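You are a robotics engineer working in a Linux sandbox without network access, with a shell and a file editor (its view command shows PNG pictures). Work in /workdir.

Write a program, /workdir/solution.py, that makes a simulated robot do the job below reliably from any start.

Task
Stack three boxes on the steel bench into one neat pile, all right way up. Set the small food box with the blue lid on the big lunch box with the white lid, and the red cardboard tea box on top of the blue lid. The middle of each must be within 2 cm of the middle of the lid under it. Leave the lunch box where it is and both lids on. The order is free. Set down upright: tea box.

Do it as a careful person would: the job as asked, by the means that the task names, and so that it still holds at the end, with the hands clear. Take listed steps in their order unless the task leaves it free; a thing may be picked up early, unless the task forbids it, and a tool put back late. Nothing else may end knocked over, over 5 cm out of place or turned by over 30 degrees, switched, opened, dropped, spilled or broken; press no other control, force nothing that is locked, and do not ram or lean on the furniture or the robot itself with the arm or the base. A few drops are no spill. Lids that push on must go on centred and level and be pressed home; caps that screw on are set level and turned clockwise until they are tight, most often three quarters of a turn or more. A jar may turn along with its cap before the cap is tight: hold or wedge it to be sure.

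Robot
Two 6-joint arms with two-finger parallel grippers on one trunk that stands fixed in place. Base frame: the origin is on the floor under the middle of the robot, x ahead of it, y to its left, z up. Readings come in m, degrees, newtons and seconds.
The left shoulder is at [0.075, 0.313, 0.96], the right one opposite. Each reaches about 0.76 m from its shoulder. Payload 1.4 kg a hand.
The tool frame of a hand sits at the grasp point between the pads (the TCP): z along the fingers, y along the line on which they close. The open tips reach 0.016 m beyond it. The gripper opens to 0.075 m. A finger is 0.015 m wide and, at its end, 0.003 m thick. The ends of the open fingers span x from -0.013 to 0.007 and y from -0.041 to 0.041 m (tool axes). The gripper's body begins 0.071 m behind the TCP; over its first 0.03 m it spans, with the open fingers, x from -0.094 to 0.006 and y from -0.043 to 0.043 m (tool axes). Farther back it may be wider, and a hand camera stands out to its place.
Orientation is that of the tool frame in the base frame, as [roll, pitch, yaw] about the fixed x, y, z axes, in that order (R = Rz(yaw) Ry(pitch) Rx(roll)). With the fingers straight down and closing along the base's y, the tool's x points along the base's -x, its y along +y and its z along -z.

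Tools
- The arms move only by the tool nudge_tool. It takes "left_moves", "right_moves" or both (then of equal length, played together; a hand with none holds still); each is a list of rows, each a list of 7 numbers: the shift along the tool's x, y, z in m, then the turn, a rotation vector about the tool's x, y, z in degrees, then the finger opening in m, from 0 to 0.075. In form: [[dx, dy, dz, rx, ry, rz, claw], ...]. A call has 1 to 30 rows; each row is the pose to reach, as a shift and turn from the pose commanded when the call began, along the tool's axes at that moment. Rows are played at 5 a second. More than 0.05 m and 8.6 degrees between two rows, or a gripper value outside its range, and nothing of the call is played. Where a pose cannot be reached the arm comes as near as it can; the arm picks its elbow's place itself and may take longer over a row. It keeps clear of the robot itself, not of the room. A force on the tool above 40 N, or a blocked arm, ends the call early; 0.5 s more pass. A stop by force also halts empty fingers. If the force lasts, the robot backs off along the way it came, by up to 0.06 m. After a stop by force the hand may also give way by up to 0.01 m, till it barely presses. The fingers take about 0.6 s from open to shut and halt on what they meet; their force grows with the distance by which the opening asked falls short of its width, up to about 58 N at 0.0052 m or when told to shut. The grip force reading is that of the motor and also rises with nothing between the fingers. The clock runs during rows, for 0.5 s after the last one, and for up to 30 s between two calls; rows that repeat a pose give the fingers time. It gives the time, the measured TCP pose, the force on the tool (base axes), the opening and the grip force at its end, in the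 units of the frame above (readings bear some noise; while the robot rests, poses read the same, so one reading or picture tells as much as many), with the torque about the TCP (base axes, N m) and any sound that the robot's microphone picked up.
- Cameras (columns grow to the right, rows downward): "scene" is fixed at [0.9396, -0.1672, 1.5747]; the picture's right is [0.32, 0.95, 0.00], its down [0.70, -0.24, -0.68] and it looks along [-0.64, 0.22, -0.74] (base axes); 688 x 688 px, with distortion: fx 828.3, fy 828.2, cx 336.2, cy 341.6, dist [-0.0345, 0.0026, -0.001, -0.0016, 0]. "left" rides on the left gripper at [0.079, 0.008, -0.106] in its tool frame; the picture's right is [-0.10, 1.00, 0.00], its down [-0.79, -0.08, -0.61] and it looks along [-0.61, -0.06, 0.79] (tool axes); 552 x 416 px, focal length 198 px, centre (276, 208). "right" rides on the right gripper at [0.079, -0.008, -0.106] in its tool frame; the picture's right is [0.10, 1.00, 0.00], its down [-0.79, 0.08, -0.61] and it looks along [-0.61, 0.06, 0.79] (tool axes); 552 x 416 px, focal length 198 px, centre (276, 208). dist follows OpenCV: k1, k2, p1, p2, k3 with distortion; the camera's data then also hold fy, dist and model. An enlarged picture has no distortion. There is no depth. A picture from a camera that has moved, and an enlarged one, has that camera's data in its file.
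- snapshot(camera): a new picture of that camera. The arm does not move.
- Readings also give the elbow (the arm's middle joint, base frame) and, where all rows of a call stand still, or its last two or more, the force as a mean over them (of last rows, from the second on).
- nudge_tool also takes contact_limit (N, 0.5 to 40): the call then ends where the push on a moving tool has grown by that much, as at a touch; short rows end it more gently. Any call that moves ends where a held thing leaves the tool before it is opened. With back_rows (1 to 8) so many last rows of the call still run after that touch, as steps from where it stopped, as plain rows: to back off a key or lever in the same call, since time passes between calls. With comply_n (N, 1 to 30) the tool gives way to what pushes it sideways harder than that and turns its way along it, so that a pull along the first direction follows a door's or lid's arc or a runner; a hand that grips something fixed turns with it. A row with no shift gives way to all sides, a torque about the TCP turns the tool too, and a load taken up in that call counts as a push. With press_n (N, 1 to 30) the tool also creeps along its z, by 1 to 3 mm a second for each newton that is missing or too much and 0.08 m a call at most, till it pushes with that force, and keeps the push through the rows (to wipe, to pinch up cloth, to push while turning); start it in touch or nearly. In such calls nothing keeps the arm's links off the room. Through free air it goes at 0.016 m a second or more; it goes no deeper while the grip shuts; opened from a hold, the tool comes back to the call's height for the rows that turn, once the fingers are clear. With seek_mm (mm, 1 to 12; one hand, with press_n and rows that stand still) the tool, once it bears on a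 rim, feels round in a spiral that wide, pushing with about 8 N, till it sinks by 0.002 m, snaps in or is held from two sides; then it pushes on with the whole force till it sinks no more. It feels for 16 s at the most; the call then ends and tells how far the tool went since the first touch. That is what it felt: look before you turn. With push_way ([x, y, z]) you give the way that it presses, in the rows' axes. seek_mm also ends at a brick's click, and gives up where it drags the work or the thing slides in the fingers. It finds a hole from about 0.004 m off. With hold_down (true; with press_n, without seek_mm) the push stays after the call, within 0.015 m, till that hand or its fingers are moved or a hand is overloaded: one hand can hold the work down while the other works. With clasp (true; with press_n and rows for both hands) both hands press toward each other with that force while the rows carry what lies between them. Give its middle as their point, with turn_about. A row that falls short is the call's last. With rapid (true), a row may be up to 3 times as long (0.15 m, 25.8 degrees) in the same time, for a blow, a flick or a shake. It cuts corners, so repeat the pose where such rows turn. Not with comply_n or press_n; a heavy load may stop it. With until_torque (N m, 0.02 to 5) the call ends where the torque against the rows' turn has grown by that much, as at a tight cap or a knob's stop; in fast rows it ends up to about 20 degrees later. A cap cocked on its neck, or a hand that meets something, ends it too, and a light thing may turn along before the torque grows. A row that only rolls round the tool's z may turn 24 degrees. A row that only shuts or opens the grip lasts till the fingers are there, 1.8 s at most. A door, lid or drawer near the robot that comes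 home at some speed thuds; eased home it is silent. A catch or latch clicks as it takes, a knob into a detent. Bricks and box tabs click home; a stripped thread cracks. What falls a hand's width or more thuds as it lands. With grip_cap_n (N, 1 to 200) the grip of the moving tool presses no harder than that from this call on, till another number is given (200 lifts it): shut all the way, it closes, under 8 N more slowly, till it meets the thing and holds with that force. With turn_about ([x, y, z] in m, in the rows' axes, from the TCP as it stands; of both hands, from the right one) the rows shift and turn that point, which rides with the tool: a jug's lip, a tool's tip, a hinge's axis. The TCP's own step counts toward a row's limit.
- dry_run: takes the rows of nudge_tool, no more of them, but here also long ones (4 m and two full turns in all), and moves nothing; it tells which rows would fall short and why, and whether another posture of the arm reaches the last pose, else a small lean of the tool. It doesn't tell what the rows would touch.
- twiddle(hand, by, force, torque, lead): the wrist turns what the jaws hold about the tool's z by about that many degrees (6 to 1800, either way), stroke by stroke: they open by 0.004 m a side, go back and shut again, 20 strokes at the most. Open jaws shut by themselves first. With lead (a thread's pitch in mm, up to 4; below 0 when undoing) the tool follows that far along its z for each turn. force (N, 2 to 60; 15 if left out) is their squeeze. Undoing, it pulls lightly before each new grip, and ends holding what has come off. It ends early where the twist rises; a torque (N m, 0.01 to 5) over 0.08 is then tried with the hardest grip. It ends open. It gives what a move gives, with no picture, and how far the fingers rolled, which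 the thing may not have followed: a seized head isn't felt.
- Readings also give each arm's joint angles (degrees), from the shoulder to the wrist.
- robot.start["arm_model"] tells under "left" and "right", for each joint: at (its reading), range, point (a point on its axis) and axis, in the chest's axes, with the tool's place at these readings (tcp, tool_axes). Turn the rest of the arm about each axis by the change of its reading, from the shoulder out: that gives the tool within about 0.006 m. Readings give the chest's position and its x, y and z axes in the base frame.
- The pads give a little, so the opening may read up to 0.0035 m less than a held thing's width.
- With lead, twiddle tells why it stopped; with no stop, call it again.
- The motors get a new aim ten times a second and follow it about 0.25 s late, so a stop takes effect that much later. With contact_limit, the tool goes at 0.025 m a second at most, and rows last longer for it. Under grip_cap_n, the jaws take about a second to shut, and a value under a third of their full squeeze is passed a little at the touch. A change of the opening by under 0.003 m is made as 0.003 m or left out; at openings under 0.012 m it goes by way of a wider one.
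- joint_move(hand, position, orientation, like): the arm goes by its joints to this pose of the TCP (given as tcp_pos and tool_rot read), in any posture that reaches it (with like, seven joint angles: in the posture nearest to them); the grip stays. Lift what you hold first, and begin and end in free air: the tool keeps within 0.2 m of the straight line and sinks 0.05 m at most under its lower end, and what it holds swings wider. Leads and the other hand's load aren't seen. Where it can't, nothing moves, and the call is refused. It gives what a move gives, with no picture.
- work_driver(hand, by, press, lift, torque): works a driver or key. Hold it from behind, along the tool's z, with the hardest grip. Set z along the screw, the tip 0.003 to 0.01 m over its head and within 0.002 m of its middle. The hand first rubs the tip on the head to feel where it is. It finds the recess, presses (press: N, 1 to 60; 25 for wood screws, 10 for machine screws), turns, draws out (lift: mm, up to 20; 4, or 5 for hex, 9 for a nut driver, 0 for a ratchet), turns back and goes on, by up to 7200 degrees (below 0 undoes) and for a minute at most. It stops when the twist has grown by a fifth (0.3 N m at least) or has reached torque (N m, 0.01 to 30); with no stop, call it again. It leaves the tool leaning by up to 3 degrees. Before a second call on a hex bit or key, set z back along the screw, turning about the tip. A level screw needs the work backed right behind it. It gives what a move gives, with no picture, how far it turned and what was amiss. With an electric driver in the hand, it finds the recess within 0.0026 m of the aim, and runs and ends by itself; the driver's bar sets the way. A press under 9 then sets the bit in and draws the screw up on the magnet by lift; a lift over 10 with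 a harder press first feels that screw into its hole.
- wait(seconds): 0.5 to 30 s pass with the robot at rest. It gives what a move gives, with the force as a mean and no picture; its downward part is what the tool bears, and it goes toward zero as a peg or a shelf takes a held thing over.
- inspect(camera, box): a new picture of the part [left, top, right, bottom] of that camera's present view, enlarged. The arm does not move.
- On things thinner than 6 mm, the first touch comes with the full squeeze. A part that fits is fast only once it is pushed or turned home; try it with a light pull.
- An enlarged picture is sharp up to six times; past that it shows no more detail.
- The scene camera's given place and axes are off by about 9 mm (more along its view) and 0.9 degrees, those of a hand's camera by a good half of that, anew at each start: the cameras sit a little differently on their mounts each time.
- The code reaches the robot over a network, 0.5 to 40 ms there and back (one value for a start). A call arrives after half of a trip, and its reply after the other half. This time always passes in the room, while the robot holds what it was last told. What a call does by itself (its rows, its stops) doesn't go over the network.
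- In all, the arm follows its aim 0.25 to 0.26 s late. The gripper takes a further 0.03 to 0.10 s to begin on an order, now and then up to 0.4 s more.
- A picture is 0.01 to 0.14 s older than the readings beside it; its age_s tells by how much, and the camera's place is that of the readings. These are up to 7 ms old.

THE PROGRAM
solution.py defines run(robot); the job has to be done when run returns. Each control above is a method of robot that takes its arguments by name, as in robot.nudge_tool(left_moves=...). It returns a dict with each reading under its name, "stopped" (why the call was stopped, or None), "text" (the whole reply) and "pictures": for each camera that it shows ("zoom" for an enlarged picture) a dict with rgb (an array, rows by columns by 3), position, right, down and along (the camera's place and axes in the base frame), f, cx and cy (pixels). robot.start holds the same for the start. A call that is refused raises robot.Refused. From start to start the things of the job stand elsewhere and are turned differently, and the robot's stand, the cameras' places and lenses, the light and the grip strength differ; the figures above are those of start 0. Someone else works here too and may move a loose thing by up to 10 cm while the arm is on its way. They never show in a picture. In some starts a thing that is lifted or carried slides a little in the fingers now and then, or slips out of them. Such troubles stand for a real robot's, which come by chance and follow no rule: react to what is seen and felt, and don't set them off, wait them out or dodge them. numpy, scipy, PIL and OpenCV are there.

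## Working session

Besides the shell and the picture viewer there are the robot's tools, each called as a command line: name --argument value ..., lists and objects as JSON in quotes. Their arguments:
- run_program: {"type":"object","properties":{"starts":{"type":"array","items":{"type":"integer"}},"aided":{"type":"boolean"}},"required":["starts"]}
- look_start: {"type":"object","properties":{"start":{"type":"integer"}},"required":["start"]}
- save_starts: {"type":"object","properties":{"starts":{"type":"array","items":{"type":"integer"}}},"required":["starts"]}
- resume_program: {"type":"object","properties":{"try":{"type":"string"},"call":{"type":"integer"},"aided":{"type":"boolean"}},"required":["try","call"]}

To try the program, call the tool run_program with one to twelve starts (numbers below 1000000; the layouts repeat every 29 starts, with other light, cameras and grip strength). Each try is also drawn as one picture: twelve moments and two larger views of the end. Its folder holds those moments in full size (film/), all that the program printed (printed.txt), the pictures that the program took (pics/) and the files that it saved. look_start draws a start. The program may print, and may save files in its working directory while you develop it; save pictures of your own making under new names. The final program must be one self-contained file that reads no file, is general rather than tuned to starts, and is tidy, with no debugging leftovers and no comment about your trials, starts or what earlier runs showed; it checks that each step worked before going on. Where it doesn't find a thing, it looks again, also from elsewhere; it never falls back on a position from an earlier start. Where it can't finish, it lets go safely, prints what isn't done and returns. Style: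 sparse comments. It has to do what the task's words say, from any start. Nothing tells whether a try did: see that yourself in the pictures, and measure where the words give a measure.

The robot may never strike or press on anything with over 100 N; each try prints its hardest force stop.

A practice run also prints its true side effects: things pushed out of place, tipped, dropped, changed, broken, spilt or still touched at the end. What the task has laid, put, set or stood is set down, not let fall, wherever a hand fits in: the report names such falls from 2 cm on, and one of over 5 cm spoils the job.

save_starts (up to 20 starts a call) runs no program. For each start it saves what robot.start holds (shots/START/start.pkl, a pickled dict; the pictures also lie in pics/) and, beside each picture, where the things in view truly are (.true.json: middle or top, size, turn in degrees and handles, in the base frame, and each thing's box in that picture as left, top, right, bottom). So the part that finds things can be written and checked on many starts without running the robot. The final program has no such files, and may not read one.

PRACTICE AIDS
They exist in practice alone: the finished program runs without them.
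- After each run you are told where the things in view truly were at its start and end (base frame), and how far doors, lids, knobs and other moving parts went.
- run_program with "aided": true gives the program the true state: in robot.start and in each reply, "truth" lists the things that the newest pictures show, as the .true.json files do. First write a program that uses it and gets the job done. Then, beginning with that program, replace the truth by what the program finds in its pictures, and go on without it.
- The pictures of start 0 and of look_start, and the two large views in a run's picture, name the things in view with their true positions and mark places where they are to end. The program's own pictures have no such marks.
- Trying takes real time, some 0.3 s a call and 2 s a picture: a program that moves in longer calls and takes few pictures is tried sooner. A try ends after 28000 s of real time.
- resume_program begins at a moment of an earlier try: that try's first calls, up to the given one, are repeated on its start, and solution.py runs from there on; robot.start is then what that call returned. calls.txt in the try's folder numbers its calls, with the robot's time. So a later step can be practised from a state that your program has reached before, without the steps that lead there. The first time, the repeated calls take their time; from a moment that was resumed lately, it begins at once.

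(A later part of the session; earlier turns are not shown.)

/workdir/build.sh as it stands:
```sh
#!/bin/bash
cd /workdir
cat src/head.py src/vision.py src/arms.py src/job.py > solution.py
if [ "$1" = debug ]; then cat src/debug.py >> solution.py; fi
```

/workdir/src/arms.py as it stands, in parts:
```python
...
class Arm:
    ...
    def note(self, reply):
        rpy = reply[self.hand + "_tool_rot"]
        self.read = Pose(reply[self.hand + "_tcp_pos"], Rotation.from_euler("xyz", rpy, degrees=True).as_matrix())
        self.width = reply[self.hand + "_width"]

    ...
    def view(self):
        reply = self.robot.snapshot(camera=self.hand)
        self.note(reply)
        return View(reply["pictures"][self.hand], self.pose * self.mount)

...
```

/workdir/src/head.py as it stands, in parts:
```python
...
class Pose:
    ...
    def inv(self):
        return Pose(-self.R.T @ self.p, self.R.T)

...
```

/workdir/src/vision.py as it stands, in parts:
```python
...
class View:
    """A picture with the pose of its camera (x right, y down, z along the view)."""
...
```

```bash
cd /workdir; cat src/arms.py
```

```text
class Trouble(Exception):
    pass


class Arm:
    """One arm: its kinematics, the pose it is told (aim), the pose it reads and the pose it is seen to have."""

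    JOINTS = [0, 1, 3, 4, 5, 6]

    def __init__(self, robot, hand):
        self.robot, self.hand, self.side = robot, hand, 1 if hand == "left" else -1
        start = robot.start
        model = start["arm_model"][hand]
        chest = Pose(start["chest position"], np.transpose(start["chest axes"]))
        self.zero, self.range, points, axes = (np.array(model[k])[self.JOINTS] for k in ("at", "range", "point", "axis"))
        self.range = self.range + [2, -2]
        self.range[2, 0] = 25
        self.points, self.axes = chest(points), axes @ chest.R.T
        self.tool = chest * Pose(model["tcp"], Rotation.from_matrix(np.transpose(model["tool_axes"])).as_matrix())
        self.note(start)
        self.aim, self.claw, self.error = self.read, min(self.width, OPEN), Pose([0, 0, 0])
        self.mount = self.read.inv() * View(start["pictures"][hand]).given
        self.parked = False

    def note(self, reply):
        rpy = reply[self.hand + "_tool_rot"]
        self.read = Pose(reply[self.hand + "_tcp_pos"], Rotation.from_euler("xyz", rpy, degrees=True).as_matrix())
        self.width = reply[self.hand + "_width"]

    @property
    def pose(self):
        return self.read * self.error

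    def forward(self, angles):
        chain, points, axes = Pose([0, 0, 0]), [], []
        for point, axis, R in zip(self.points, self.axes, turn(self.axes * (angles - self.zero)[:, None])):
            points.append(chain(point)), axes.append(chain.R @ axis)
            chain = chain * Pose(point - R @ point, R)
        return chain * self.tool, np.array(points), np.array(axes)

    def solve(self, pose):
        """Joint angles that bring the tool to a pose, or None."""
        goal = pose * self.error.inv()
        heading = -np.degrees(np.arctan2(*(goal.p - self.points[0])[1::-1]))
        angles = np.array([heading, 20, 110, 0, 90, 0], float)
        for _ in range(40):
            tool, points, axes = self.forward(angles)
            miss = np.concatenate([goal.p - tool.p, 0.2 * np.radians(rotvec(goal.R @ tool.R.T))])
            if np.linalg.norm(miss) < 0.001:
                return angles
            J = np.vstack([np.cross(axes, tool.p - points).T, 0.2 * axes.T])
            step = np.degrees(np.linalg.solve(J.T @ J + 1e-4 * np.eye(6), J.T @ miss))
            angles = np.clip(angles + step * min(1, 25 / np.abs(step).max()), *self.range.T)
        return None

    def move(self, aim, claw=None, speed=0.1, rest=1, **options):
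        """Take the aim along a straight line, gently at both ends."""
        change = self.aim.inv() * aim
        claw = self.claw if claw is None else claw
        twist = rotvec(change.R)
        rows = int(np.ceil(max(np.linalg.norm(change.p) / (0.2 * speed), np.linalg.norm(twist) / 5, 1)))
        if rows + rest > 30:
            self.move(self.aim * Pose(change.p / 2, turn(twist / 2)), claw, speed, rest, **options)
            return self.move(aim, claw, speed, rest, **options)
        shares = [(1 - np.cos(np.pi * min(k / rows, 1))) / 2 for k in range(1, rows + rest + 1)]
        moves = [[*map(float, change.p * s), *map(float, twist * s), float(self.claw + (claw - self.claw) * s)]
                 for s in shares]
        reply = self.robot.nudge_tool(**{self.hand + "_moves": moves}, **options)
        self.note(reply)
        self.aim, self.claw, self.parked = aim, claw, False
        if reply["stopped"] or np.linalg.norm(aim.p - self.read.p) > 0.045:
            self.aim = self.read
            raise Trouble(f"the {self.hand} arm was stopped ({reply['stopped'] or 'it fell short'})")

    def shift(self, d, **options):
        self.move(self.aim.shifted(d), **options)

    def go(self, pose, tolerance=0.004, **options):
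        """Move straight to a pose, then make up for the distance by which the soft joints trail."""
        goal = pose * self.error.inv()
        way, lag = goal.p - self.read.p, self.aim.p - self.read.p
        lag[2] = lag[2] if abs(way[2]) < 0.002 or way[2] * lag[2] > 0 else 0.004 * np.sign(way[2])
        self.move(goal.shifted(np.clip(lag, [-0.003, -0.003, -0.018], [0.003, 0.003, 0.018])), **options)
        for _ in range(4):
            miss = goal.p - self.read.p
            if np.linalg.norm(miss) < tolerance:
                break
            lag = np.clip(self.aim.p + miss - goal.p, -0.025, 0.025)
            self.move(goal.shifted(lag), speed=0.04)

    def rise(self, z):
        if self.read.p[2] < z - 0.02:
            self.move(self.read.shifted(UP * (z - self.read.p[2])))

    def swing(self, pose):
        """Go by the joints, through free air."""
        goal, angles = pose * self.error.inv(), self.solve(pose)
        if angles is None:
            raise Trouble(f"the {self.hand} arm can't reach")
        try:
            reply = self.robot.joint_move(
                hand=self.hand, position=goal.p.tolist(), like=np.insert(angles, 2, 0).tolist(),
                orientation=Rotation.from_matrix(goal.R).as_euler("xyz", degrees=True).tolist())
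        except self.robot.Refused as refusal:
            raise Trouble(f"the {self.hand} arm can't go there ({refusal})") from None
        self.note(reply)
        self.aim, self.parked = goal, False
        if reply["stopped"]:
            self.aim = self.read
            raise Trouble(f"the {self.hand} arm was stopped ({reply['stopped']})")

    def park(self):
        if not self.parked:
            self.rise(HIGH)
            self.swing(pointing([0.20, 0.52 * self.side, HIGH], 60 * self.side, 12))
            self.parked = True

    def view(self):
        reply = self.robot.snapshot(camera=self.hand)
        self.note(reply)
        return View(reply["pictures"][self.hand], self.pose * self.mount)

    def hulls(self):
        return [self.pose(part) for part in hand_parts(self.width)]

    def calibrate(self):
        """Find where the camera sits on the hand from the outline of the open fingers."""
        view = self.view()
        view.pose = self.mount
        fingers = [(view, finger(side, self.width), Pose([0, 0, 0]), FIXED) for side in (-1, 1)]
        mount, _, support = fit(fingers, self.mount.p, [0.005] * 3 + [0.6] * 3)
        if min(support) > 0.5:
            self.mount = mount
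        return min(support) > 0.5


def pointing(position, heading, lean, roll=0):
    """A tool pose whose fingers lean from straight down toward a heading, with the camera beneath them."""
    return Pose(position, turn([0, 0, heading]) @ turn([0, -lean, 0]) @ np.diag([-1.0, 1, -1]) @ turn([0, 0, roll]))


def clearance(tool, opening, things):
    """The least distance of a hand from the bench and from the given things."""
    points = tool([a + (b - a) * s for part in hand_parts(opening) + [CAMERA]
                   for a, b in itertools.combinations(part, 2) for s in (0, 0.33, 0.67, 1)])
    least = points[:, 2].min() - BENCH
    for name, pose in things.items():
        local = pose.inv()(points)
        beside = outline_distance(local[:, :2], SHAPES[name].half + 0.002, 0.003 if name == TEA else CORNER)
        least = min(least, np.maximum(beside, local[:, 2] - SHAPES[name].height).min())
    return least
```

```bash
cd /workdir; cat src/job.py src/debug.py
```

```text
class Grip:
    """How a box is taken: poses and ways are given in the box's own frame."""

    def __init__(self, hand, opening, force, widths, choices, way, stages, vantage, tilts):
        self.hand, self.opening, self.force, self.widths = hand, opening, force, widths
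        self.choices, self.way, self.stages = choices, way, stages
        self.vantage, self.tilts = np.array(vantage), tilts


def rim_grips():
    """The food box is wider than the jaws, so a nearly level hand pinches the rim of a long side."""
    tip = np.array([0.006, 0.012 - SHAPES[FOOD].half[1], SHAPES[FOOD].height - RIM / 2])
    for dip, heading in itertools.product(range(12, 37, 4), (60, 52, 72, 90)):
        tool = pointing(tip, heading, 90 - dip, -90)
        flat = pointing(tip - [0, 0.003, 0], heading, 90, -90)
        yield tool.shifted(-tool.R @ TIP), flat.shifted(-flat.R @ TIP).inv()


def straddle_grips():
    for lean, higher in itertools.product((50, 56, 62, 66, 42, 34, 26), (0, 0.007)):
        tool = pointing([-0.028, 0, 0.048 + 0.0003 * max(lean - 40, 0) + higher], 0, lean)
        yield tool, tool.inv()


GRIPS = {
    FOOD: Grip("left", 0.044, 30, (0.011, 0.026), list(rim_grips()), lambda tool: np.array([0, 1.0, 0]),
               (0.04, 0.024), [0, -0.045, 0.11], range(6, 34, 3)),
    TEA: Grip("right", OPEN, 14, (0.042, 0.069), list(straddle_grips()), lambda tool: tool.R[:, 2],
              (0.075, 0.05), [-0.06, 0, 0.13], (0, -4, 4, -8, 8, -12, 12)),
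}
LEAST_QUALITY = {LUNCH: 0.35, FOOD: 0.35, TEA: 0.2}
HALF_TURN = Pose.upright(0, 0, 0, 180)
FOOT = block((-0.07, 0.07), (-0.033, 0.033), (0,))
ON_PLANE = [0.03, 0.03, 1e-6, 1e-6, 1e-6, 6]
IN_JAWS = [0.008, 0.001, 0.008, 1.5, 6, 1.5]
SCENE_SLACK = [0.009, 0.009, 0.012, 0.9, 0.9, 0.9]
HAND_SLACK = [1e-6, 1e-6, 0.008, 3, 3, 3]


def seat(name, pose):
    """Where a box stands when it is set squarely on the lid of this one."""
    return pose.shifted(UP * (SHAPES[name].height - RECESS))


def beside(name, pose, other):
    """How far the middle of another thing lies outside the outline of this one."""
    return outline_distance(pose.inv()(other.p)[:2], SHAPES[name].half, CORNER)


def apart(a, b):
    return np.linalg.norm((a.p - b.p)[:2])


def in_front(view, name, pose, things):
    """The hulls of the other things that may hide a part of this one."""
    def hides(other):
        if abs(other.p[2] - pose.p[2]) > 0.03:
            return other.p[2] > pose.p[2]
        return apart(other, view.pose) < apart(pose, view.pose)

    return [other(SHAPES[n].points) for n, other in things.items() if n != name and hides(other)]


def search(view, name, known, last, pivot, slack):
    """Look all over a picture for a box that stands on the bench or on one of the known lids."""
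    shape = SHAPES[name]
    if name != TEA:
        view = view.without([])
        cover = sum(likeness(colour, view.rgb) > 0.6 for colour in {"blue", "red"} - {shape.colour})
        cover = cv2.morphologyEx(cover.astype(np.uint8), cv2.MORPH_OPEN, np.ones((5, 5), np.uint8))
        view.free *= cv2.dilate(cover, np.ones((3, 3), np.uint8)) == 0
    best = (LEAST_QUALITY[name], view.pose, None)
    for under in [None, *known]:
        base = BENCH if under is None else seat(under, known[under]).p[2]
        if name == TEA:
            guesses = shortlist(view, shape, find_tea(view, base), 6)
        else:
            guesses = find_lid(view, shape, base, last.p if name == LUNCH and last else None)
        guesses += [last] if last and abs(last.p[2] - base) < 0.01 else []
        guesses += [seat(under, known[under])] if under else []
        for guess in guesses:
            near = [n for n, pose in known.items() if beside(n, pose, guess) < (0 if under == n else 0.02)]
            if (near[-1] if near else None) == under:
                masked = view.without(in_front(view, name, guess, known))
                best = max(best, match(masked, shape, [guess], pivot, slack, ON_PLANE), key=lambda m: m[0])
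    return best[1:]


def scan(view, last, pivot, slack):
    """The boxes that a picture shows, and the pose of its camera."""
    found = {}
    for name in SHAPES:
        lids = {n: found.get(n) or last[n] for n in list(SHAPES)[:list(SHAPES).index(name)] if n in found or n in last}
        view.pose, pose = search(view, name, lids, last.get(name), pivot, FIXED if found or slack is SCENE_SLACK else slack)
        if pose:
            found[name] = pose
    if found:
        things = [(view.without(in_front(view, n, pose, found)), SHAPES[n], pose, ON_PLANE) for n, pose in found.items()]
        view.pose, poses, _ = fit(things, pivot, slack, reaches=(0.003, 0.003, 0.002, 0.002))
        found = dict(zip(found, poses))
    return found


class Job:
    def __init__(self, robot):
        self.robot = robot
        self.arms = {hand: Arm(robot, hand) for hand in HANDS}
        self.at = {}
        self.scene = self.scene_lunch = None
        self.held = self.way_out = None

    def prepare(self):
        for arm in self.arms.values():
            arm.rise(HIGH - 0.02)
            arm.move(arm.aim, OPEN, rest=3)
        for arm in reversed(self.arms.values()):
            for y in (0.18, 0.05, 0.28):
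                arm.swing(pointing([0.42, y * arm.side, HIGH], -10 * arm.side, 12))
                if arm.calibrate():
                    break
            arm.park()

    def survey(self):
        """Find all boxes, in the scene camera or, failing that, with the hands from above."""
        for arm in self.arms.values():
            arm.park()
        view = View(self.robot.snapshot(camera="scene")["pictures"]["scene"], self.scene)
        found = scan(view, self.at, view.pose.p, SCENE_SLACK)
        if LUNCH in found:
            # While the lunch box stays put, the hand's measure of it corrects the scene camera.
            if self.scene_lunch and apart(found[LUNCH], self.scene_lunch) < 0.008:
                offset = (self.at[LUNCH].p - found[LUNCH].p) * (apart(self.at[LUNCH], found[LUNCH]) < 0.07)
                found = {name: pose.shifted(offset) for name, pose in found.items()}
                view.pose = view.pose.shifted(offset)
            self.scene_lunch = found[LUNCH]
        self.scene = view.pose
        for hand, x, y in [("right", 0.40, -0.20), ("left", 0.40, 0.14), ("right", 0.44, -0.36),
                           ("left", 0.44, 0.28), ("right", 0.34, -0.06), ("left", 0.34, 0.04)]:
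            if len(found) == len(SHAPES):
                break
            arm = self.arms[hand]
            arm.swing(pointing([x, y, HIGH + 0.08], -15 * arm.side, 25))
            seen = scan(arm.view().without(arm.hulls()), {**self.at, **found}, arm.pose.p, HAND_SLACK)
            found = seen if len(seen) == len(SHAPES) else {**seen, **found}
            arm.park()
        missing = [name for name in SHAPES if name not in found]
        if missing:
            raise Trouble("no upright " + " or ".join(missing) + " is to be seen")
        self.at = {name: found[name] for name in SHAPES}

    def locate(self, arm, name, view, reach, hulls=()):
        """Measure a box and the true attitude of the hand in that hand's picture. Returns how far off it was."""
        shape, guess = SHAPES[name], self.at[name]
        hulls = [*hulls, *in_front(view, name, guess, self.at), *arm.hulls()]
        view = view.without(hulls)
        best = match(view, shape, around(guess, 0.01, 0.01), arm.pose.p, HAND_SLACK, ON_PLANE)
        if best[0] < 1.8 * LEAST_QUALITY[name]:
            guesses = around(guess, reach, 0.02, (0, -20, 20) if name == LUNCH else range(-45, 46, 15))
            guesses = shortlist(view, shape, guesses, 80 if name == LUNCH else 20)
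            best = max(best, match(view, shape, guesses, arm.pose.p, HAND_SLACK, ON_PLANE), key=lambda m: m[0])
        quality, camera, pose = best
        if quality < LEAST_QUALITY[name]:
            raise Trouble(f"the {name} is not where it was")
        arm.error = arm.read.inv() * camera * arm.mount.inv()
        self.at[name] = pose
        return apart(pose, guess) + 0.002 * abs(wrap(pose.yaw - guess.yaw))

    def check_hold(self, arm, name):
        """Make sure that the box is in the jaws and measure how it sits there. Returns the picture."""
        view = arm.view()
        if not self.holds(arm, name):
            raise Trouble(f"the {name} left the fingers")
        close = copy.copy(view)
        close.pose = arm.mount
        close = close.without(hand_parts(arm.width)[-2 if name == TEA else 0:])
        guesses = [self.held.shifted([dx, 0, dz]) for dx, dz in [(0, 0), (0.012, 0), (-0.012, 0), (0, 0.012), (0, -0.012)]]
        quality, _, pose = match(close, SHAPES[name], guesses, np.zeros(3), FIXED, IN_JAWS)
        if quality > LEAST_QUALITY[name]:
            self.held = pose
        return view

    def holds(self, arm, name):
        least, most = GRIPS[name].widths
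        return arm.claw == 0 and least < arm.width < most

    def plan_setting(self, name, held, goal):
        """Tool poses with the box just touching its place, as level as the arm allows, and with it standing."""
        grip = GRIPS[name]
        for tilt, box in itertools.product(grip.tilts, (goal, goal * HALF_TURN)):
            flat = box * held.inv()
            if flat.R[:2, 2] @ (goal.p - self.arms[grip.hand].points[0])[:2] < 0:
                continue
            axis = np.cross(UP, flat.R[:, 2])
            tilted = box.turned(turn(axis * tilt / np.linalg.norm(axis)), box(UP * SHAPES[name].height / 2))
            tool = tilted.shifted(UP * (goal.p[2] - tilted(FOOT)[:, 2].min())) * held.inv()
            stood = tool.shifted(UP * (flat.p[2] - tool.p[2]))
            if all(self.arms[grip.hand].solve(pose) is not None for pose in (tool.shifted(UP * 0.03), stood)):
                return tool, stood
        raise Trouble(f"the place for the {name} is out of reach")

    def plan_grip(self, name, goal):
        """The tool's pose on the box and the box's pose in the jaws, for a grip that also serves at the goal."""
        grip, arm = GRIPS[name], self.arms[GRIPS[name].hand]
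        others = {n: pose for n, pose in self.at.items() if n != name}
        options = []
        for (tool, held), box in itertools.product(grip.choices, (self.at[name], self.at[name] * HALF_TURN)):
            poses = [box * tool, box * tool.shifted(-grip.way(tool) * grip.stages[0]), box * tool.shifted(grip.vantage)]
            if poses[0].R[:2, 2] @ (box.p - arm.points[0])[:2] < 0 or any(arm.solve(pose) is None for pose in poses):
                continue
            try:
                slant = (self.plan_setting(name, held, goal)[0] * held).tilt
            except Trouble:
                continue
            room = min(clearance(pose, grip.opening, others) for pose in poses)
            if room > -0.003:
                options.append((max(0.008 - room, 0) + 0.001 * max(slant - 2 * grip.tilts[0], 0), box, tool, held))
                if options[-1][0] < 0.0005:
                    break
        if not options:
            raise Trouble(f"the hand can't get at the {name}")
        _, box, tool, held = min(options, key=lambda option: option[0])
        self.at[name] = box
        return tool, held

    def pick(self, name, goal):
        grip, arm = GRIPS[name], self.arms[GRIPS[name].hand]
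        for _ in range(3):
            tool, held = self.plan_grip(name, goal)
            vantage = self.at[name] * tool.shifted(grip.vantage)
            if arm.parked:
                arm.swing(vantage.shifted(UP * max(HIGH - vantage.p[2], 0)))
            arm.go(vantage, 0.01, claw=grip.opening)
            if self.locate(arm, name, arm.view(), 0.14) < 0.03:
                break
        way = grip.way(tool)
        self.way_out = -self.at[name].R @ way
        for back in grip.stages:
            arm.go(self.at[name] * tool.shifted(-way * back), 0.003)
            if self.locate(arm, name, arm.view(), 0.04) > 0.03:
                raise Trouble(f"the {name} has moved")
        arm.go(self.at[name] * tool.shifted(-way * back * 0.8), 0.003)
        arm.go(self.at[name] * tool, 0.006, speed=0.03)
        arm.move(arm.aim, 0.0, rest=7, grip_cap_n=grip.force)
        if not self.holds(arm, name):
            raise Trouble(f"the fingers missed the {name}")
        self.held = held

    def lift(self, arm, z):
        """Raise the held box till its lowest corner is at this height."""
        low = (arm.pose * self.held)(FOOT)[:, 2].min()
        if low < z - 0.005:
            arm.go(arm.pose.shifted(UP * (z - low)), 0.008, speed=0.07)

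    def carry(self, name, under, goal):
        """Bring the held box over its place, checking on both. Returns the place."""
        arm = self.arms[GRIPS[name].hand]
        for z in (self.at[name].p[2] + 0.03, max(goal.p[2], self.at[name].p[2], BENCH + 0.07) + 0.04):
            self.lift(arm, z)
            self.check_hold(arm, name)
        tool, _ = self.plan_setting(name, self.held, goal)
        offset = UP * 0.045 - tool.R[:, 2] * [0.05, 0.05, 0]
        for _ in range(5):
            arm.go(tool.shifted(offset), 0.005)
            view = self.check_hold(arm, name)
            self.at[name] = arm.pose * self.held
            if under:
                self.locate(arm, under, view, 0.14)
                goal = seat(under, self.at[under])
            tool, _ = self.plan_setting(name, self.held, goal)
            if apart(tool, arm.pose) < 0.008:
                break
            offset = UP * (0.02 if apart(tool, arm.pose) < 0.08 else 0.03)
        return goal

    def set_down(self, name, goal):
        grip, arm = GRIPS[name], self.arms[GRIPS[name].hand]
        tool, stood = self.plan_setting(name, self.held, goal)
        arm.go(tool.shifted(UP * 0.008), 0.003, speed=0.04)
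        arm.shift(UP * (tool.p[2] - 0.004 - arm.pose.p[2]), speed=0.02)
        way = stood.R @ self.held.R @ grip.way(self.held.inv())
        self.way_out = -way if name == TEA else -way * [1, 1, 0]
        arm.move(arm.aim.shifted(stood.p - tool.p), grip.opening, speed=0.012, rest=3)
        self.at[name], self.held = goal, None

    def withdraw(self, name):
        grip, arm = GRIPS[name], self.arms[GRIPS[name].hand]
        if arm.claw < grip.opening:
            arm.move(arm.aim, grip.opening, rest=3)
        if self.way_out is not None:
            start = arm.pose
            arm.go(start.shifted(self.way_out * 0.012), 0.005, speed=0.03)
            arm.go(start.shifted(self.way_out * (grip.stages[0] + 0.015)), 0.02, speed=0.06)
        self.held = self.way_out = None
        arm.park()

    def transfer(self, name, under, goal):
        """Set a box on the lid of another or, with no lid named, at a place on the bench."""
        arm = self.arms[GRIPS[name].hand]
        try:
            self.pick(name, goal)
            origin = self.at[name]
            try:
                self.set_down(name, self.carry(name, under, goal))
            except Trouble:
                if self.held and self.holds(arm, name):
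                    self.at[name] = arm.pose * self.held
                    self.set_down(name, self.carry(name, None, origin))
                raise
        finally:
            self.withdraw(name)

    def offset(self, name, under):
        """How far a box is from the middle of the lid it stands on; infinite if it stands elsewhere."""
        goal = seat(under, self.at[under])
        return apart(self.at[name], goal) if abs(self.at[name].p[2] - goal.p[2]) < 0.01 else np.inf

    def stack(self):
        self.prepare()
        self.survey()
        tea_home = self.at[TEA]
        tries = {FOOD: 0, TEA: 0}
        for _ in range(10):
            covered = self.offset(TEA, FOOD) < np.inf
            try:
                if self.offset(FOOD, LUNCH) > (0.017 if covered or tries[FOOD] > 2 else 0.011):
                    if covered:
                        self.transfer(TEA, None, tea_home)
                    else:
                        tries[FOOD] += 1
                        self.transfer(FOOD, LUNCH, seat(LUNCH, self.at[LUNCH]))
                elif self.offset(TEA, FOOD) > (0.017 if tries[TEA] > 2 else 0.013):
                    tries[TEA] += 1
                    self.transfer(TEA, FOOD, seat(FOOD, self.at[FOOD]))
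                else:
                    return
            except Trouble as trouble:
                print(f"Trying again: {trouble}.")
            self.survey()
        if max(self.offset(FOOD, LUNCH), self.offset(TEA, FOOD)) > 0.017:
            raise Trouble("too many attempts failed")


def run(robot):
    job = Job(robot)
    try:
        job.stack()
        print("Done: the three boxes are stacked.")
    except Trouble as trouble:
        print(f"Not done: {trouble}.")


# ---- debugging wrapper (development only)
import sys, time
np.set_printoptions(precision=3, suppress=True, linewidth=170)
_log = open("log.txt", "w")
_S = {"n": 0, "t": 0, "robot": None}
def L(*a):
    _log.write("%6.1f " % _S["t"] + " ".join(str(x) for x in a) + "\n"); _log.flush()
def _ps(p):
    return "None" if p is None else "%s y%.1f t%.1f" % (p.p, p.yaw, p.tilt)
_print = print
def print(*a):
    L("PRINT", *a); _print(*a)
def _wrap(cls, name, after=None, before=None):
    f = getattr(cls, name)
    def g(self, *a, **k):
        if before: before(self, a, k)
        r = f(self, *a, **k)
        if after: after(self, a, k, r)
        return r
    setattr(cls, name, g)
def _note(self, a, k, r):
    _S["t"] = a[0]["time_s"]; _S["F"] = a[0][self.hand + "_wrist_force"]; _S["q"] = a[0][self.hand + "_joint angles"]
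    if a[0].get("truth"): _S["truth"] = a[0]["truth"]
    if a[0].get("stopped"): L("STOPPED", a[0]["stopped"])
    for line in a[0].get("text", "").splitlines():
        if "sound" in line.lower() or "short" in line.lower(): L("TEXT", line[:200])
_wrap(Arm, "note", _note)
_wrap(Arm, "move", lambda s, a, k, r: _S.__setitem__("n", _S["n"] + 1))
def _go(s, a, k, r):
    L("  go", s.hand[0], "%d calls" % _S["n"], s.pose.p, "miss", np.round((a[0].p - s.pose.p) * 1000), "lag", np.round((s.aim.p - s.read.p) * 1000), "w", s.width, "F", _S["F"])
_wrap(Arm, "go", _go, lambda s, a, k: _S.__setitem__("n", 0))
_wrap(Arm, "calibrate", lambda s, a, k, r: L("calibrate", s.hand, r, s.mount.p * 1000))
def _truth():
    t = _S.pop("truth", None)
    if t: L("      true", " | ".join("%s %s y%s t%s" % (x["name"][:4], x["centre"], x["yaw"], x["tilt"]) for x in t if x["name"] in SHAPES))
_pics = []
_match = match
def match(view, shape, poses, pivot, cs, slack):
    r = _match(view, shape, poses, pivot, cs, slack)
    if r[2] is not None and r[0] > _S.get("best", (0,))[0]: _S["best"] = (r[0], view, shape, r[1], r[2])
    return r
def _save(tag):
    b = _S.pop("best", None)
    if not b: return 0
    q, view, shape, cam, pose = b
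    im = (view.rgb[..., ::-1] * (0.6 + 0.4 * view.free[..., None])).astype(np.uint8).copy()
    for x, y in view.project(pose(shape.outline(pose.inv()(cam.p), 0.003)[0]), cam):
        cv2.circle(im, (int(round(x)), int(round(y))), 0, (0, 255, 0), 2)
    cv2.putText(im, "%.0fs %s %.2f" % (_S["t"], tag, q), (5, im.shape[0] - 8), 0, 0.6, (0, 255, 255), 2)
    cv2.imwrite("fit_%03d.jpg" % len(_pics), im); _pics.append(tag)
    return round(float(q), 2)
_locate = Job.locate
def locate(self, arm, name, *a, **k):
    _S.pop("best", None)
    try:
        r = _locate(self, arm, name, *a, **k)
    except Trouble:
        L("locate FAILED", name, _save(name)); _truth(); raise
    L("locate", name, "q", _save(name), _ps(self.at[name]), "off %.0f" % (r * 1000), "err", np.round(arm.error.p * 1000), np.round(rotvec(arm.error.R), 1)); _truth()
    return r
Job.locate = locate
def _held(s, a, k, r):
    L("held", a[1], "q", _save("held"), "w", a[0].width, np.round(s.held.p * 1000), "drot", np.round(rotvec(s.held.R @ _S["h0"].R.T), 1), "dp", np.round((s.held.p - _S["h0"].p) * 1000), "=>", _ps(a[0].pose * s.held)); _truth()
_wrap(Job, "check_hold", _held, lambda s, a, k: _S.pop("best", None))
def _picked(s, a, k, r):
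    _S["h0"] = s.held; L("picked", a[0], "w", s.arms[GRIPS[a[0]].hand].width, "q", np.round(_S["q"]))
_wrap(Job, "pick", _picked)
_wrap(Job, "plan_grip", lambda s, a, k, r: L("plan", a[0], "dip %.0f" % (r[0].tilt - 90), "heading %.0f" % np.degrees(np.arctan2(r[0].R[1, 2], r[0].R[0, 2]))))
_wrap(Job, "set_down", lambda s, a, k, r: L("set down", a[0], _ps(a[1]), "tool", _ps(s.arms[GRIPS[a[0]].hand].pose), "q", np.round(_S["q"])))
_search = search
def search(view, name, *a):
    _S.pop("best", None)
    r = _search(view, name, *a); L("  search", name, "q", _save(name), _ps(r[1])); return r
def _surveyed(s, a, k, r):
    L("survey", " | ".join(n[:4] + " " + _ps(p) for n, p in s.at.items()), "offsets %.0f %.0f" % (s.offset(FOOD, LUNCH) * 1000, s.offset(TEA, FOOD) * 1000))
_wrap(Job, "survey", _surveyed)
```

run_program --starts '[0,5]' --aided true

```text
start 0: the program crashed; ended at 4 s after 4 calls; force stops 0; side effects: none; picture: runs/011_start0/film.png
truly, at the start (base frame, m): food box middle [0.48, 0.22, 0.83], turned -90.0 degrees; lid middle [0.49, -0.01, 0.861], turned -90.0 degrees; tea box middle [0.509, -0.169, 0.839], turned 0.0 degrees; lid middle [0.48, 0.22, 0.859], turned -90.0 degrees; lunch box middle [0.49, -0.01, 0.831], turned -90.0 degrees; mug middle [0.65, -0.125, 0.847], turned -70.0 degrees
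truly, at the end (base frame, m): food box middle [0.48, 0.22, 0.83], turned -90.0 degrees; lid middle [0.49, -0.01, 0.861], turned -90.0 degrees; tea box middle [0.509, -0.169, 0.839], turned 0.0 degrees; lid middle [0.48, 0.22, 0.859], turned -90.0 degrees; lunch box middle [0.49, -0.01, 0.831], turned -90.0 degrees; mug middle [0.65, -0.125, 0.847], turned -70.0 degrees; tumbler middle [0.65, -0.25, 0.846], turned -90.0 degrees; handleless tea cup middle [0.635, -0.335, 0.839], turned -90.0 degrees; mug middle [0.71, -0.01, 0.847], turned -120.0 degrees; teapot lid middle [0.67, -0.458, 0.903], turned 80.0 degrees; teapot middle [0.67, -0.46, 0.847], turned 80.0 degrees
Traceback (most recent call last):
  File "solution.py", line 892, in run
    job.stack()
    ~~~~~~~~~^^
  File "solution.py", line 864, in stack
    self.prepare()
    ~~~~~~~~~~~~^^
  File "solution.py", line 665, in prepare
    if arm.calibrate():
       ~~~~~~~~~~~~~^^
  File "solution.py", line 914, in g
    r = f(self, *a, **k)
  File "solution.py", line 521, in calibrate
    view = self.view()
  File "solution.py", line 513, in view
    self.note(reply)
    ~~~~~~~~~^^^^^^^
  File "solution.py", line 914, in g
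    r = f(self, *a, **k)
  File "solution.py", line 419, in note
    rpy = reply[self.hand + "_tool_rot"]
          ~~~~~^^^^^^^^^^^^^^^^^^^^^^^^^
KeyError: 'right_tool_rot'

start 5: the program crashed; ended at 6 s after 5 calls; force stops 0; side effects: none; picture: runs/011_start5/film.png
truly, at the start (base frame, m): food box middle [0.43, 0.22, 0.83], turned -90.0 degrees; lid middle [0.44, -0.01, 0.861], turned -90.0 degrees; tea box middle [0.382, -0.176, 0.839], turned 0.0 degrees; lid middle [0.43, 0.22, 0.859], turned -90.0 degrees; handleless tea cup middle [0.585, -0.335, 0.839], turned -90.0 degrees; tumbler middle [0.6, -0.25, 0.846], turned -90.0 degrees; teapot lid middle [0.62, -0.458, 0.903], turned 80.0 degrees; mug middle [0.6, -0.125, 0.847], turned -70.0 degrees; teapot middle [0.62, -0.46, 0.847], turned 80.0 degrees; lunch box middle [0.44, -0.01, 0.831], turned -90.0 degrees; top bench unit drawer middle [0.597, -0.022, 0.688], slid to 0.0 (shut 0.0, open 0.605); mug middle [0.66, -0.01, 0.847], turned -120.0 degrees; measuring jug middle [0.8, -0.385, 0.862], turned 10.0 degrees; toaster lever middle [0.806, -0.21, 0.926], slid to -0.0 (shut 0.0, open 0.076); handleless tea cup middle [0.755, -0.055, 0.839], turned -90.0 degrees; toaster middle [0.837, -0.21, 0.895], turned -90.0 degrees
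truly, at the end (base frame, m): food box middle [0.43, 0.22, 0.83], turned -90.0 degrees; lid middle [0.44, -0.01, 0.861], turned -90.0 degrees; tea box middle [0.382, -0.176, 0.839], turned 0.0 degrees; lid middle [0.43, 0.22, 0.859], turned -90.0 degrees; lunch box middle [0.44, -0.01, 0.831], turned -90.0 degrees; mug middle [0.6, -0.125, 0.847], turned -70.0 degrees; tumbler middle [0.6, -0.25, 0.846], turned -90.0 degrees; handleless tea cup middle [0.585, -0.335, 0.839], turned -90.0 degrees; mug middle [0.66, -0.01, 0.847], turned -120.0 degrees; teapot lid middle [0.62, -0.458, 0.903], turned 80.0 degrees; teapot middle [0.62, -0.46, 0.847], turned 80.0 degrees; toaster lever middle [0.806, -0.21, 0.926], slid to -0.0 (shut 0.0, open 0.076); handleless tea cup middle [0.755, -0.055, 0.839], turned -90.0 degrees; top bench unit drawer middle [0.597, -0.022, 0.688], slid to 0.0 (shut 0.0, open 0.605)
truly, parts that move: top bench unit drawer slides from 0 (shut) to 605 (open) mm: 0 at the start, 0 to 0 on the way, 0 at the end; toaster lever slides from 0 (shut) to 76 (open) mm: -0 at the start, -0 to -0 on the way, -0 at the end
Traceback (most recent call last):
  File "solution.py", line 892, in run
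    job.stack()
    ~~~~~~~~~^^
  File "solution.py", line 864, in stack
    self.prepare()
    ~~~~~~~~~~~~^^
  File "solution.py", line 665, in prepare
    if arm.calibrate():
       ~~~~~~~~~~~~~^^
  File "solution.py", line 914, in g
    r = f(self, *a, **k)
  File "solution.py", line 521, in calibrate
    view = self.view()
  File "solution.py", line 513, in view
    self.note(reply)
    ~~~~~~~~~^^^^^^^
  File "solution.py", line 914, in g
    r = f(self, *a, **k)
  File "solution.py", line 419, in note
    rpy = reply[self.hand + "_tool_rot"]
          ~~~~~^^^^^^^^^^^^^^^^^^^^^^^^^
KeyError: 'right_tool_rot'
```

```bash
cd /workdir; cat runs/011_start0/log.txt; cat runs/011_start0/calls.txt; ls runs/011_start0 runs/011_start0/pics; cat runs/011_start0/pics/*right*.json | tail -40 | tr -d '\n ' | head -c 900
python - <<'E'
import re
s=open('/workdir/src/arms.py').read()
s=s.replace('''        self.mount = self.read.inv() * View(start["pictures"][hand]).given
''','''        self.mount = self.given_mount = self.read.inv() * View(start["pictures"][hand]).given
''')
s=s.replace('''        reply = self.robot.snapshot(camera=self.hand)
        self.note(reply)
        return View(reply["pictures"][self.hand], self.pose * self.mount)
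''','''        view = View(self.robot.snapshot(camera=self.hand)["pictures"][self.hand])
        self.read = view.given * self.given_mount.inv()
        view.pose = self.pose * self.mount
        return view
''')
open('/workdir/src/arms.py','w').write(s)
E
./build.sh debug
```

```text
1 1.4 s nudge_tool
2 2.7 s nudge_tool
3 3.7 s joint_move
4 3.7 s snapshot
runs/011_start0:
calls.txt
film
film.png
log.txt
pics
printed.txt
solution.py

runs/011_start0/pics:
000_left.json
000_left.png
000_right.json
000_right.png
000_scene.json
000_scene.png
004_right.json
004_right.png
{"position":[0.1743,-0.1091,1.1376],"right":[-0.1012,0.9948,-0.0131],"down":[0.7887,0.0882,0.6084],"along":[0.6064,0.0513,-0.7936],"f":198.0,"cx":276.0,"cy":208.0,"age_s":0.025}{"position":[0.3207,-0.204,1.1324],"right":[-0.2638,0.9644,-0.0189],"down":[0.6118,0.1825,0.7696],"along":[0.7458,0.1914,-0.6381],"f":198.0,"cx":276.0,"cy":208.0,"age_s":0.033}
```

run_program --starts '[0]' --aided true

```text
start 0: the program ran to its end; ended at 129 s after 96 calls; force stops 0; side effects: none; picture: runs/012_start0/film.png
truly, at the start (base frame, m): food box middle [0.48, 0.22, 0.83], turned -90.0 degrees; lid middle [0.49, -0.01, 0.861], turned -90.0 degrees; tea box middle [0.509, -0.169, 0.839], turned 0.0 degrees; lid middle [0.48, 0.22, 0.859], turned -90.0 degrees; lunch box middle [0.49, -0.01, 0.831], turned -90.0 degrees; mug middle [0.65, -0.125, 0.847], turned -70.0 degrees
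truly, at the end (base frame, m): food box middle [0.488, -0.001, 0.896], turned -89.0 degrees; lid middle [0.49, -0.01, 0.861], turned -90.0 degrees; tea box middle [0.481, 0.005, 0.973], turned 92.0 degrees; lid middle [0.488, -0.001, 0.925], turned -89.0 degrees
truly, parts that move: top bench unit drawer slides from 0 (shut) to 605 (open) mm: 0 at the start, 0 to 0 on the way, 0 at the end; second bench unit drawer slides from 0 (shut) to 605 (open) mm: 0 at the start, 0 to 0 on the way, 0 at the end; kettle switch turns from 0 (shut) to 14 (open) degrees: 0 at the start, 0 to 0 on the way, 0 at the end; toaster browning dial turns from 0 (shut) to 250 (open) degrees: 100 at the start, 100 to 100 on the way, 100 at the end; toaster lever slides from 0 (shut) to 76 (open) mm: -0 at the start, -0 to -0 on the way, -0 at the end
Trying again: the hand can't get at the tea box.
Trying again: the tea box is not where it was.
Not done: the left arm can't reach.
```

```bash
cd /workdir; cat runs/012_start0/log.txt; cat mont.py
```

```text
   3.7 calibrate right True [  85.822   -5.938 -107.557]
   6.8 calibrate left True [  77.684    5.968 -101.25 ]
   8.4   search lunch box q 0.6 [ 0.494 -0.028  0.8  ] y91.7 t0.0
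   8.4   search food box q 0.63 [0.483 0.2   0.8  ] y90.8 t0.0
   8.4   search tea box q 0.3 [ 0.51  -0.185  0.8  ] y-0.9 t0.0
   8.4 survey lunc [ 0.48  -0.028  0.8  ] y90.4 t0.0 | food [0.468 0.201 0.8  ] y90.4 t0.0 | tea  [ 0.497 -0.187  0.8  ] y-1.2 t0.0 offsets inf inf
   8.4 plan food box dip 16 heading 52
  14.2   go l 1 calls [0.373 0.204 0.976] miss [ 1. -0. -2.] lag [-1. -1. -3.] w 0.0438 F [-0.7, 0.6, 3.0]
  14.2 locate food box q 0.84 [0.484 0.219 0.8  ] y-89.1 t0.0 off 25 err [0. 0. 0.] [0.2 0.1 1.3]
  14.2       true food [0.48, 0.22, 0.83] y-90.0 t0 | tea  [0.509, -0.169, 0.839] y0.0 t0 | lunc [0.49, -0.01, 0.831] y-90.0 t0
  18.1   go l 3 calls [0.396 0.221 0.864] miss [-1. -0. -0.] lag [1. 1. 3.] w 0.0438 F [0.2, -1.8, -3.3]
  18.1 locate food box q 0.8 [0.477 0.219 0.8  ] y-88.3 t0.0 off 9 err [-0.  2.  1.] [1.4 0.  2.4]
  18.1       true food [0.48, 0.22, 0.83] y-90.0 t0 | tea  [0.509, -0.169, 0.839] y0.0 t0 | lunc [0.49, -0.01, 0.831] y-90.0 t0
  19.3   go l 1 calls [0.402 0.22  0.864] miss [ 2. -1. -0.] lag [ 3. -0.  2.] w 0.0438 F [-2.8, 0.6, -1.4]
  19.3 locate food box q 0.78 [0.477 0.217 0.8  ] y-88.5 t0.0 off 2 err [-0.  2.  1.] [ 1.4 -0.2  2.4]
  19.3       true food [0.48, 0.22, 0.83] y-90.0 t0 | tea  [0.509, -0.169, 0.839] y0.0 t0 | lunc [0.49, -0.01, 0.831] y-90.0 t0
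  21.2   go l 2 calls [0.41  0.218 0.862] miss [-1.  0.  2.] lag [ 0. -1. -0.] w 0.0438 F [0.0, 0.2, 3.0]
  22.8   go l 1 calls [0.428 0.218 0.866] miss [ 1.  0. -2.] lag [ 1. -0. -2.] w 0.0438 F [-1.4, 0.2, 2.9]
  25.9 picked food box w 0.0172 q [-10.  29.   0. 152. -68.  45.  76.]
  28.7   go l 2 calls [0.43  0.217 0.916] miss [ 0. -0.  0.] lag [ 5.  1. 10.] w 0.0162 F [-1.6, 0.1, -3.5]
  28.7 held food box q 0.61 w 0.0162 [-36.  60.  43.] drot [0.2 1.1 0.2] dp [-6.  0. -1.] => [0.47  0.23  0.846] y-91.0 t16.2
  28.7       true food [0.48, 0.22, 0.877] y-93.0 t13 | tea  [0.509, -0.169, 0.839] y0.0 t0 | lunc [0.49, -0.01, 0.831] y-90.0 t0
  30.8   go l 1 calls [0.429 0.218 0.996] miss [ 0. -0.  2.] lag [ 3.  0. 12.] w 0.0162 F [1.2, -0.1, -2.4]
  30.8 held food box q 0.71 w 0.0162 [-35.  59.  49.] drot [0.6 3.8 0. ] dp [-6. -0.  5.] => [0.471 0.227 0.923] y-93.6 t17.7
  30.8       true food [0.478, 0.22, 0.955] y-93.0 t15 | tea  [0.509, -0.169, 0.839] y0.0 t0 | lunc [0.49, -0.01, 0.831] y-90.0 t0
  35.3   go l 2 calls [ 0.384 -0.005  0.981] miss [-2.  0.  2.] lag [ 1. -3. 17.] w 0.0162 F [0.9, 1.6, -3.7]
  35.3 held food box q 0.74 w 0.0162 [-38.  60.  58.] drot [ 0.3 -0.1  0.3] dp [-8.  0. 15.] => [ 0.445 -0.     0.913] y-86.2 t9.3
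  35.3       true food [0.44, 0.0, 0.942] y-90.0 t9 | tea  [0.509, -0.169, 0.839] y0.0 t0 | lunc [0.49, -0.01, 0.831] y-90.0 t0
  35.3 locate lunch box q 0.7 [ 0.495 -0.011  0.8  ] y90.2 t0.0 off 23 err [-0.  8.  2.] [-0.3 -0.2  3.5]
  39.1   go l 3 calls [ 0.429 -0.007  0.959] miss [-0. -0.  0.] lag [ 3. -1. 18.] w 0.0162 F [-0.5, -0.4, -3.9]
  39.1 held food box q 0.74 w 0.0162 [-39.  60.  63.] drot [ 0.5 -0.5  0.2] dp [-9.  0. 20.] => [ 0.494 -0.009  0.889] y-89.7 t8.9
  39.1       true food [0.484, -0.007, 0.927] y-93.0 t6 | tea  [0.509, -0.169, 0.839] y0.0 t0 | lunc [0.49, -0.01, 0.831] y-90.0 t0
  39.1 locate lunch box q 0.72 [ 0.5   -0.015  0.8  ] y91.0 t0.0 off 7 err [0. 4. 1.] [-0.7  0.2  2.6]
  43.1   go l 3 calls [ 0.428 -0.009  0.948] miss [0. 1. 0.] lag [ 0. -1. 13.] w 0.0162 F [2.0, -0.9, -4.2]
  46.8 set down food box [ 0.5   -0.015  0.866] y91.0 t0.0 tool [ 0.429 -0.01   0.938] y-127.6 t96.5 q [ 33.  27.   0. 143. -74.  86.  92.]
  49.1   go l 2 calls [ 0.417 -0.011  0.942] miss [ 0.  0. -3.] lag [-0. -0.  2.] w 0.0442 F [1.4, 0.0, -2.5]
  50.6   go l 1 calls [ 0.375 -0.011  0.929] miss [-0.  0. 10.] lag [-1.  0.  6.] w 0.0442 F [2.4, -0.9, -2.8]
  54.4   search lunch box q 0.34 None
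  54.4   search food box q 0.57 [ 0.474 -0.025  0.866] y91.2 t0.0
  54.4   search tea box q 0.26 [ 0.497 -0.187  0.8  ] y178.7 t0.0
  58.5   search lunch box q 0.81 [ 0.495 -0.016  0.8  ] y92.0 t0.0
  58.5   search food box q 0.86 [ 0.487 -0.013  0.866] y92.6 t0.0
  58.5   search tea box q 0.48 [ 0.52  -0.173  0.8  ] y1.4 t0.0
  62.2 survey lunc [ 0.495 -0.017  0.8  ] y92.2 t0.0 | food [ 0.487 -0.013  0.866] y92.7 t0.0 | tea  [ 0.52  -0.173  0.8  ] y1.4 t0.0 offsets 9 inf
  62.2 plan tea box dip 48 heading 0
  65.7   go r 1 calls [ 0.431 -0.174  0.984] miss [ 0. -1.  2.] lag [ 0.  1. -2.] w 0.075 F [2.4, 0.5, 2.1]
  65.7 locate tea box q 0.38 [ 0.497 -0.178  0.8  ] y0.9 t0.0 off 25 err [-1. -0. -1.] [-1.7  1.1  1.4]
  65.7       true food [0.483, -0.007, 0.896] y-89.0 t0 | tea  [0.509, -0.169, 0.839] y0.0 t0 | lunc [0.49, -0.01, 0.831] y-90.0 t0
  68.2   go r 2 calls [ 0.417 -0.18   0.911] miss [1. 0. 1.] lag [-0.  1. -4.] w 0.075 F [-0.2, -0.3, 0.8]
  68.2 locate tea box q 0.58 [ 0.501 -0.175  0.8  ] y2.1 t0.0 off 8 err [-6. -0. -6.] [-1.8  1.6  1.8]
  68.2       true food [0.483, -0.007, 0.896] y-89.0 t0 | tea  [0.509, -0.169, 0.839] y0.0 t0 | lunc [0.49, -0.01, 0.831] y-90.0 t0
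  70.4   go r 2 calls [ 0.44  -0.177  0.891] miss [ 0. -1.  1.] lag [ 3. -0. -0.] w 0.075 F [-3.0, -0.3, 0.2]
  70.4 locate tea box q 0.55 [ 0.509 -0.176  0.8  ] y1.1 t0.0 off 9 err [-6. -0. -7.] [-2.5 -0.1  2.1]
  70.4       true food [0.483, -0.007, 0.896] y-89.0 t0 | tea  [0.509, -0.169, 0.839] y0.0 t0 | lunc [0.49, -0.01, 0.831] y-90.0 t0
  72.3   go r 2 calls [ 0.456 -0.176  0.885] miss [-2. -1.  1.] lag [ 1. -0.  0.] w 0.075 F [-1.5, 0.3, -0.1]
  74.5   go r 1 calls [ 0.478 -0.177  0.852] miss [3. 1. 4.] lag [ 4.  1. -0.] w 0.075 F [-3.8, -1.0, 0.4]
  77.2 picked tea box w 0.065 q [ 21.  21.   0. 119.  -0. 106.  13.]
  79.7   go r 2 calls [ 0.481 -0.175  0.889] miss [-1. -1. -3.] lag [ 9.  2. 12.] w 0.065 F [-1.2, -0.1, -2.7]
  79.7 held tea box q 0.46 w 0.065 [10. -0. 61.] drot [-0.4  0.1  0.3] dp [-6. -0.  1.] => [ 0.512 -0.176  0.835] y1.1 t2.4
  79.7       true food [0.483, -0.007, 0.896] y-89.0 t0 | tea  [0.51, -0.169, 0.872] y1.0 t3 | lunc [0.49, -0.01, 0.831] y-90.0 t0
  82.5   go r 1 calls [ 0.479 -0.175  1.027] miss [ 2. -1. -0.] lag [ 5.  2. 13.] w 0.065 F [2.9, 0.5, -2.0]
  82.5 held tea box q 0.44 w 0.065 [11.  0. 60.] drot [-0.7 -0.1  0.7] dp [-6.  0. -0.] => [ 0.508 -0.176  0.973] y1.1 t4.3
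  82.5       true food [0.483, -0.007, 0.896] y-89.0 t0 | tea  [0.508, -0.17, 1.008] y1.0 t5 | lunc [0.49, -0.01, 0.831] y-90.0 t0
  89.4   go r 3 calls [ 0.489 -0.079  1.025] miss [-1.  0.  2.] lag [-1.  6. 14.] w 0.0648 F [0.8, -0.7, -3.2]
  89.4 held tea box q 0.49 w 0.0648 [14.  0. 62.] drot [-0.2  3.2  0.4] dp [-3.  0.  2.] => [ 0.488 -0.049  0.969] y92.2 t5.1
  89.4       true food [0.483, -0.007, 0.896] y-89.0 t0 | tea  [0.487, -0.044, 1.004] y91.0 t7 | lunc [0.49, -0.01, 0.831] y-90.0 t0
  89.4 locate food box q 0.36 [ 0.474 -0.009  0.866] y93.1 t0.0 off 14 err [-4. -0. -4.] [-2.1 -0.2  1.9]
  92.4   go r 2 calls [ 0.474 -0.044  1.005] miss [ 2.  0. -1.] lag [0. 6. 8.] w 0.065 F [-2.7, -1.1, -2.9]
  92.4 held tea box q 0.52 w 0.065 [12. -0. 62.] drot [-0.2  1.3  0.3] dp [-5. -0.  2.] => [ 0.473 -0.009  0.952] y92.9 t1.1
  92.4       true food [0.483, -0.007, 0.896] y-89.0 t0 | tea  [0.472, -0.006, 0.99] y92.0 t6 | lunc [0.49, -0.01, 0.831] y-90.0 t0
  92.4 locate food box q 0.62 [ 0.476 -0.007  0.866] y93.4 t0.0 off 3 err [-7. -0. -7.] [-1.6 -0.3  1.5]
  98.2   go r 5 calls [ 0.478 -0.039  0.994] miss [-0. -1. -3.] lag [  8.   2. -18.] w 0.0648 F [-4.0, -1.5, 4.3]
 101.2 set down tea box [ 0.476 -0.007  0.93 ] y93.4 t0.0 tool [ 0.485 -0.037  0.971] y-86.3 t135.8 q [ 23.  37.   0.  64.  58.  50. -64.]
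 103.0   go r 1 calls [ 0.485 -0.044  0.982] miss [ 0. -1. -1.] lag [ 2. -1.  3.] w 0.075 F [-2.5, -0.7, -2.4]
 105.1   go r 1 calls [ 0.489 -0.099  1.037] miss [-1.  0. -0.] lag [ 1. -1.  2.] w 0.075 F [-5.0, 0.4, -3.0]
 106.6   search lunch box q 0.35 None
 106.6   search food box q 0.35 None
 106.6   search tea box q 0.64 [ 0.472 -0.016  0.93 ] y92.2 t0.0
 110.8   search lunch box q 0.76 [ 0.5   -0.016  0.8  ] y91.8 t0.0
 110.8   search food box q 0.41 [ 0.496 -0.007  0.866] y92.8 t0.0
 110.8   search tea box q 0.62 [0.493 0.009 0.93 ] y94.5 t0.0
 114.6 survey lunc [ 0.499 -0.017  0.8  ] y91.7 t0.0 | food [ 0.496 -0.007  0.866] y93.0 t0.0 | tea  [0.494 0.01  0.93 ] y94.6 t0.0 offsets 10 17
 114.6 PRINT Trying again: the hand can't get at the tea box.
 114.6   search lunch box q 0.35 [ 0.67  -0.017  0.8  ] y89.1 t0.0
 114.6   search food box q 0.41 [ 0.437 -0.017  0.8  ] y91.6 t0.0
 114.6   search tea box q 0.51 [ 0.425 -0.004  0.864] y92.3 t0.0
 114.6 survey lunc [ 0.676 -0.017  0.8  ] y89.2 t0.0 | food [ 0.444 -0.016  0.8  ] y91.6 t0.0 | tea  [ 0.431 -0.004  0.864] y92.5 t0.0 offsets inf 18
 114.6 plan tea box dip 40 heading 0
 119.9   go r 1 calls [ 0.437 -0.092  1.046] miss [-2.  0. -1.] lag [ 1.  3. -0.] w 0.075 F [-7.2, -0.6, -4.9]
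 119.9 locate FAILED tea box 0.14
 119.9       true food [0.488, -0.001, 0.896] y-89.0 t0 | tea  [0.481, 0.005, 0.973] y92.0 t0 | lunc [0.49, -0.01, 0.831] y-90.0 t0
 121.8 PRINT Trying again: the tea box is not where it was.
 121.8   search lunch box q 0.34 None
 121.8   search food box q 0.41 [ 0.444 -0.016  0.8  ] y91.6 t0.0
 121.8   search tea box q 0.5 [ 0.431 -0.004  0.864] y92.5 t0.0
 125.8   search lunch box q 0.35 None
 125.8   search food box q 0.19 None
 125.8   search tea box q 0.51 [0.584 0.145 0.8  ] y94.8 t0.0
 129.3 PRINT Not done: the left arm can't reach.
import sys,cv2,numpy as np,os
def mont(files,out,cols=4,w=460,labels=None):
    ims=[]
    for i,f in enumerate(files):
        im=cv2.imread(f) if isinstance(f,str) else f
        h=int(im.shape[0]*w/im.shape[1]); im=cv2.resize(im,(w,h),interpolation=cv2.INTER_AREA if w<im.shape[1] else cv2.INTER_CUBIC)
        lab=labels[i] if labels else (f[-30:] if isinstance(f,str) else str(i))
        cv2.putText(im,str(lab),(4,16),0,0.5,(0,255,255),1)
        ims.append(im)
    H=max(i.shape[0] for i in ims)
    rows=(len(ims)+cols-1)//cols
    M=np.zeros((rows*H,cols*w,3),np.uint8)
    for i,im in enumerate(ims):
        M[(i//cols)*H:(i//cols)*H+im.shape[0],(i%cols)*w:(i%cols+1)*w]=im
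    cv2.imwrite(out,M)
if __name__=='__main__':
    mont(sys.argv[4:],sys.argv[1],int(sys.argv[2]),int(sys.argv[3]))
```

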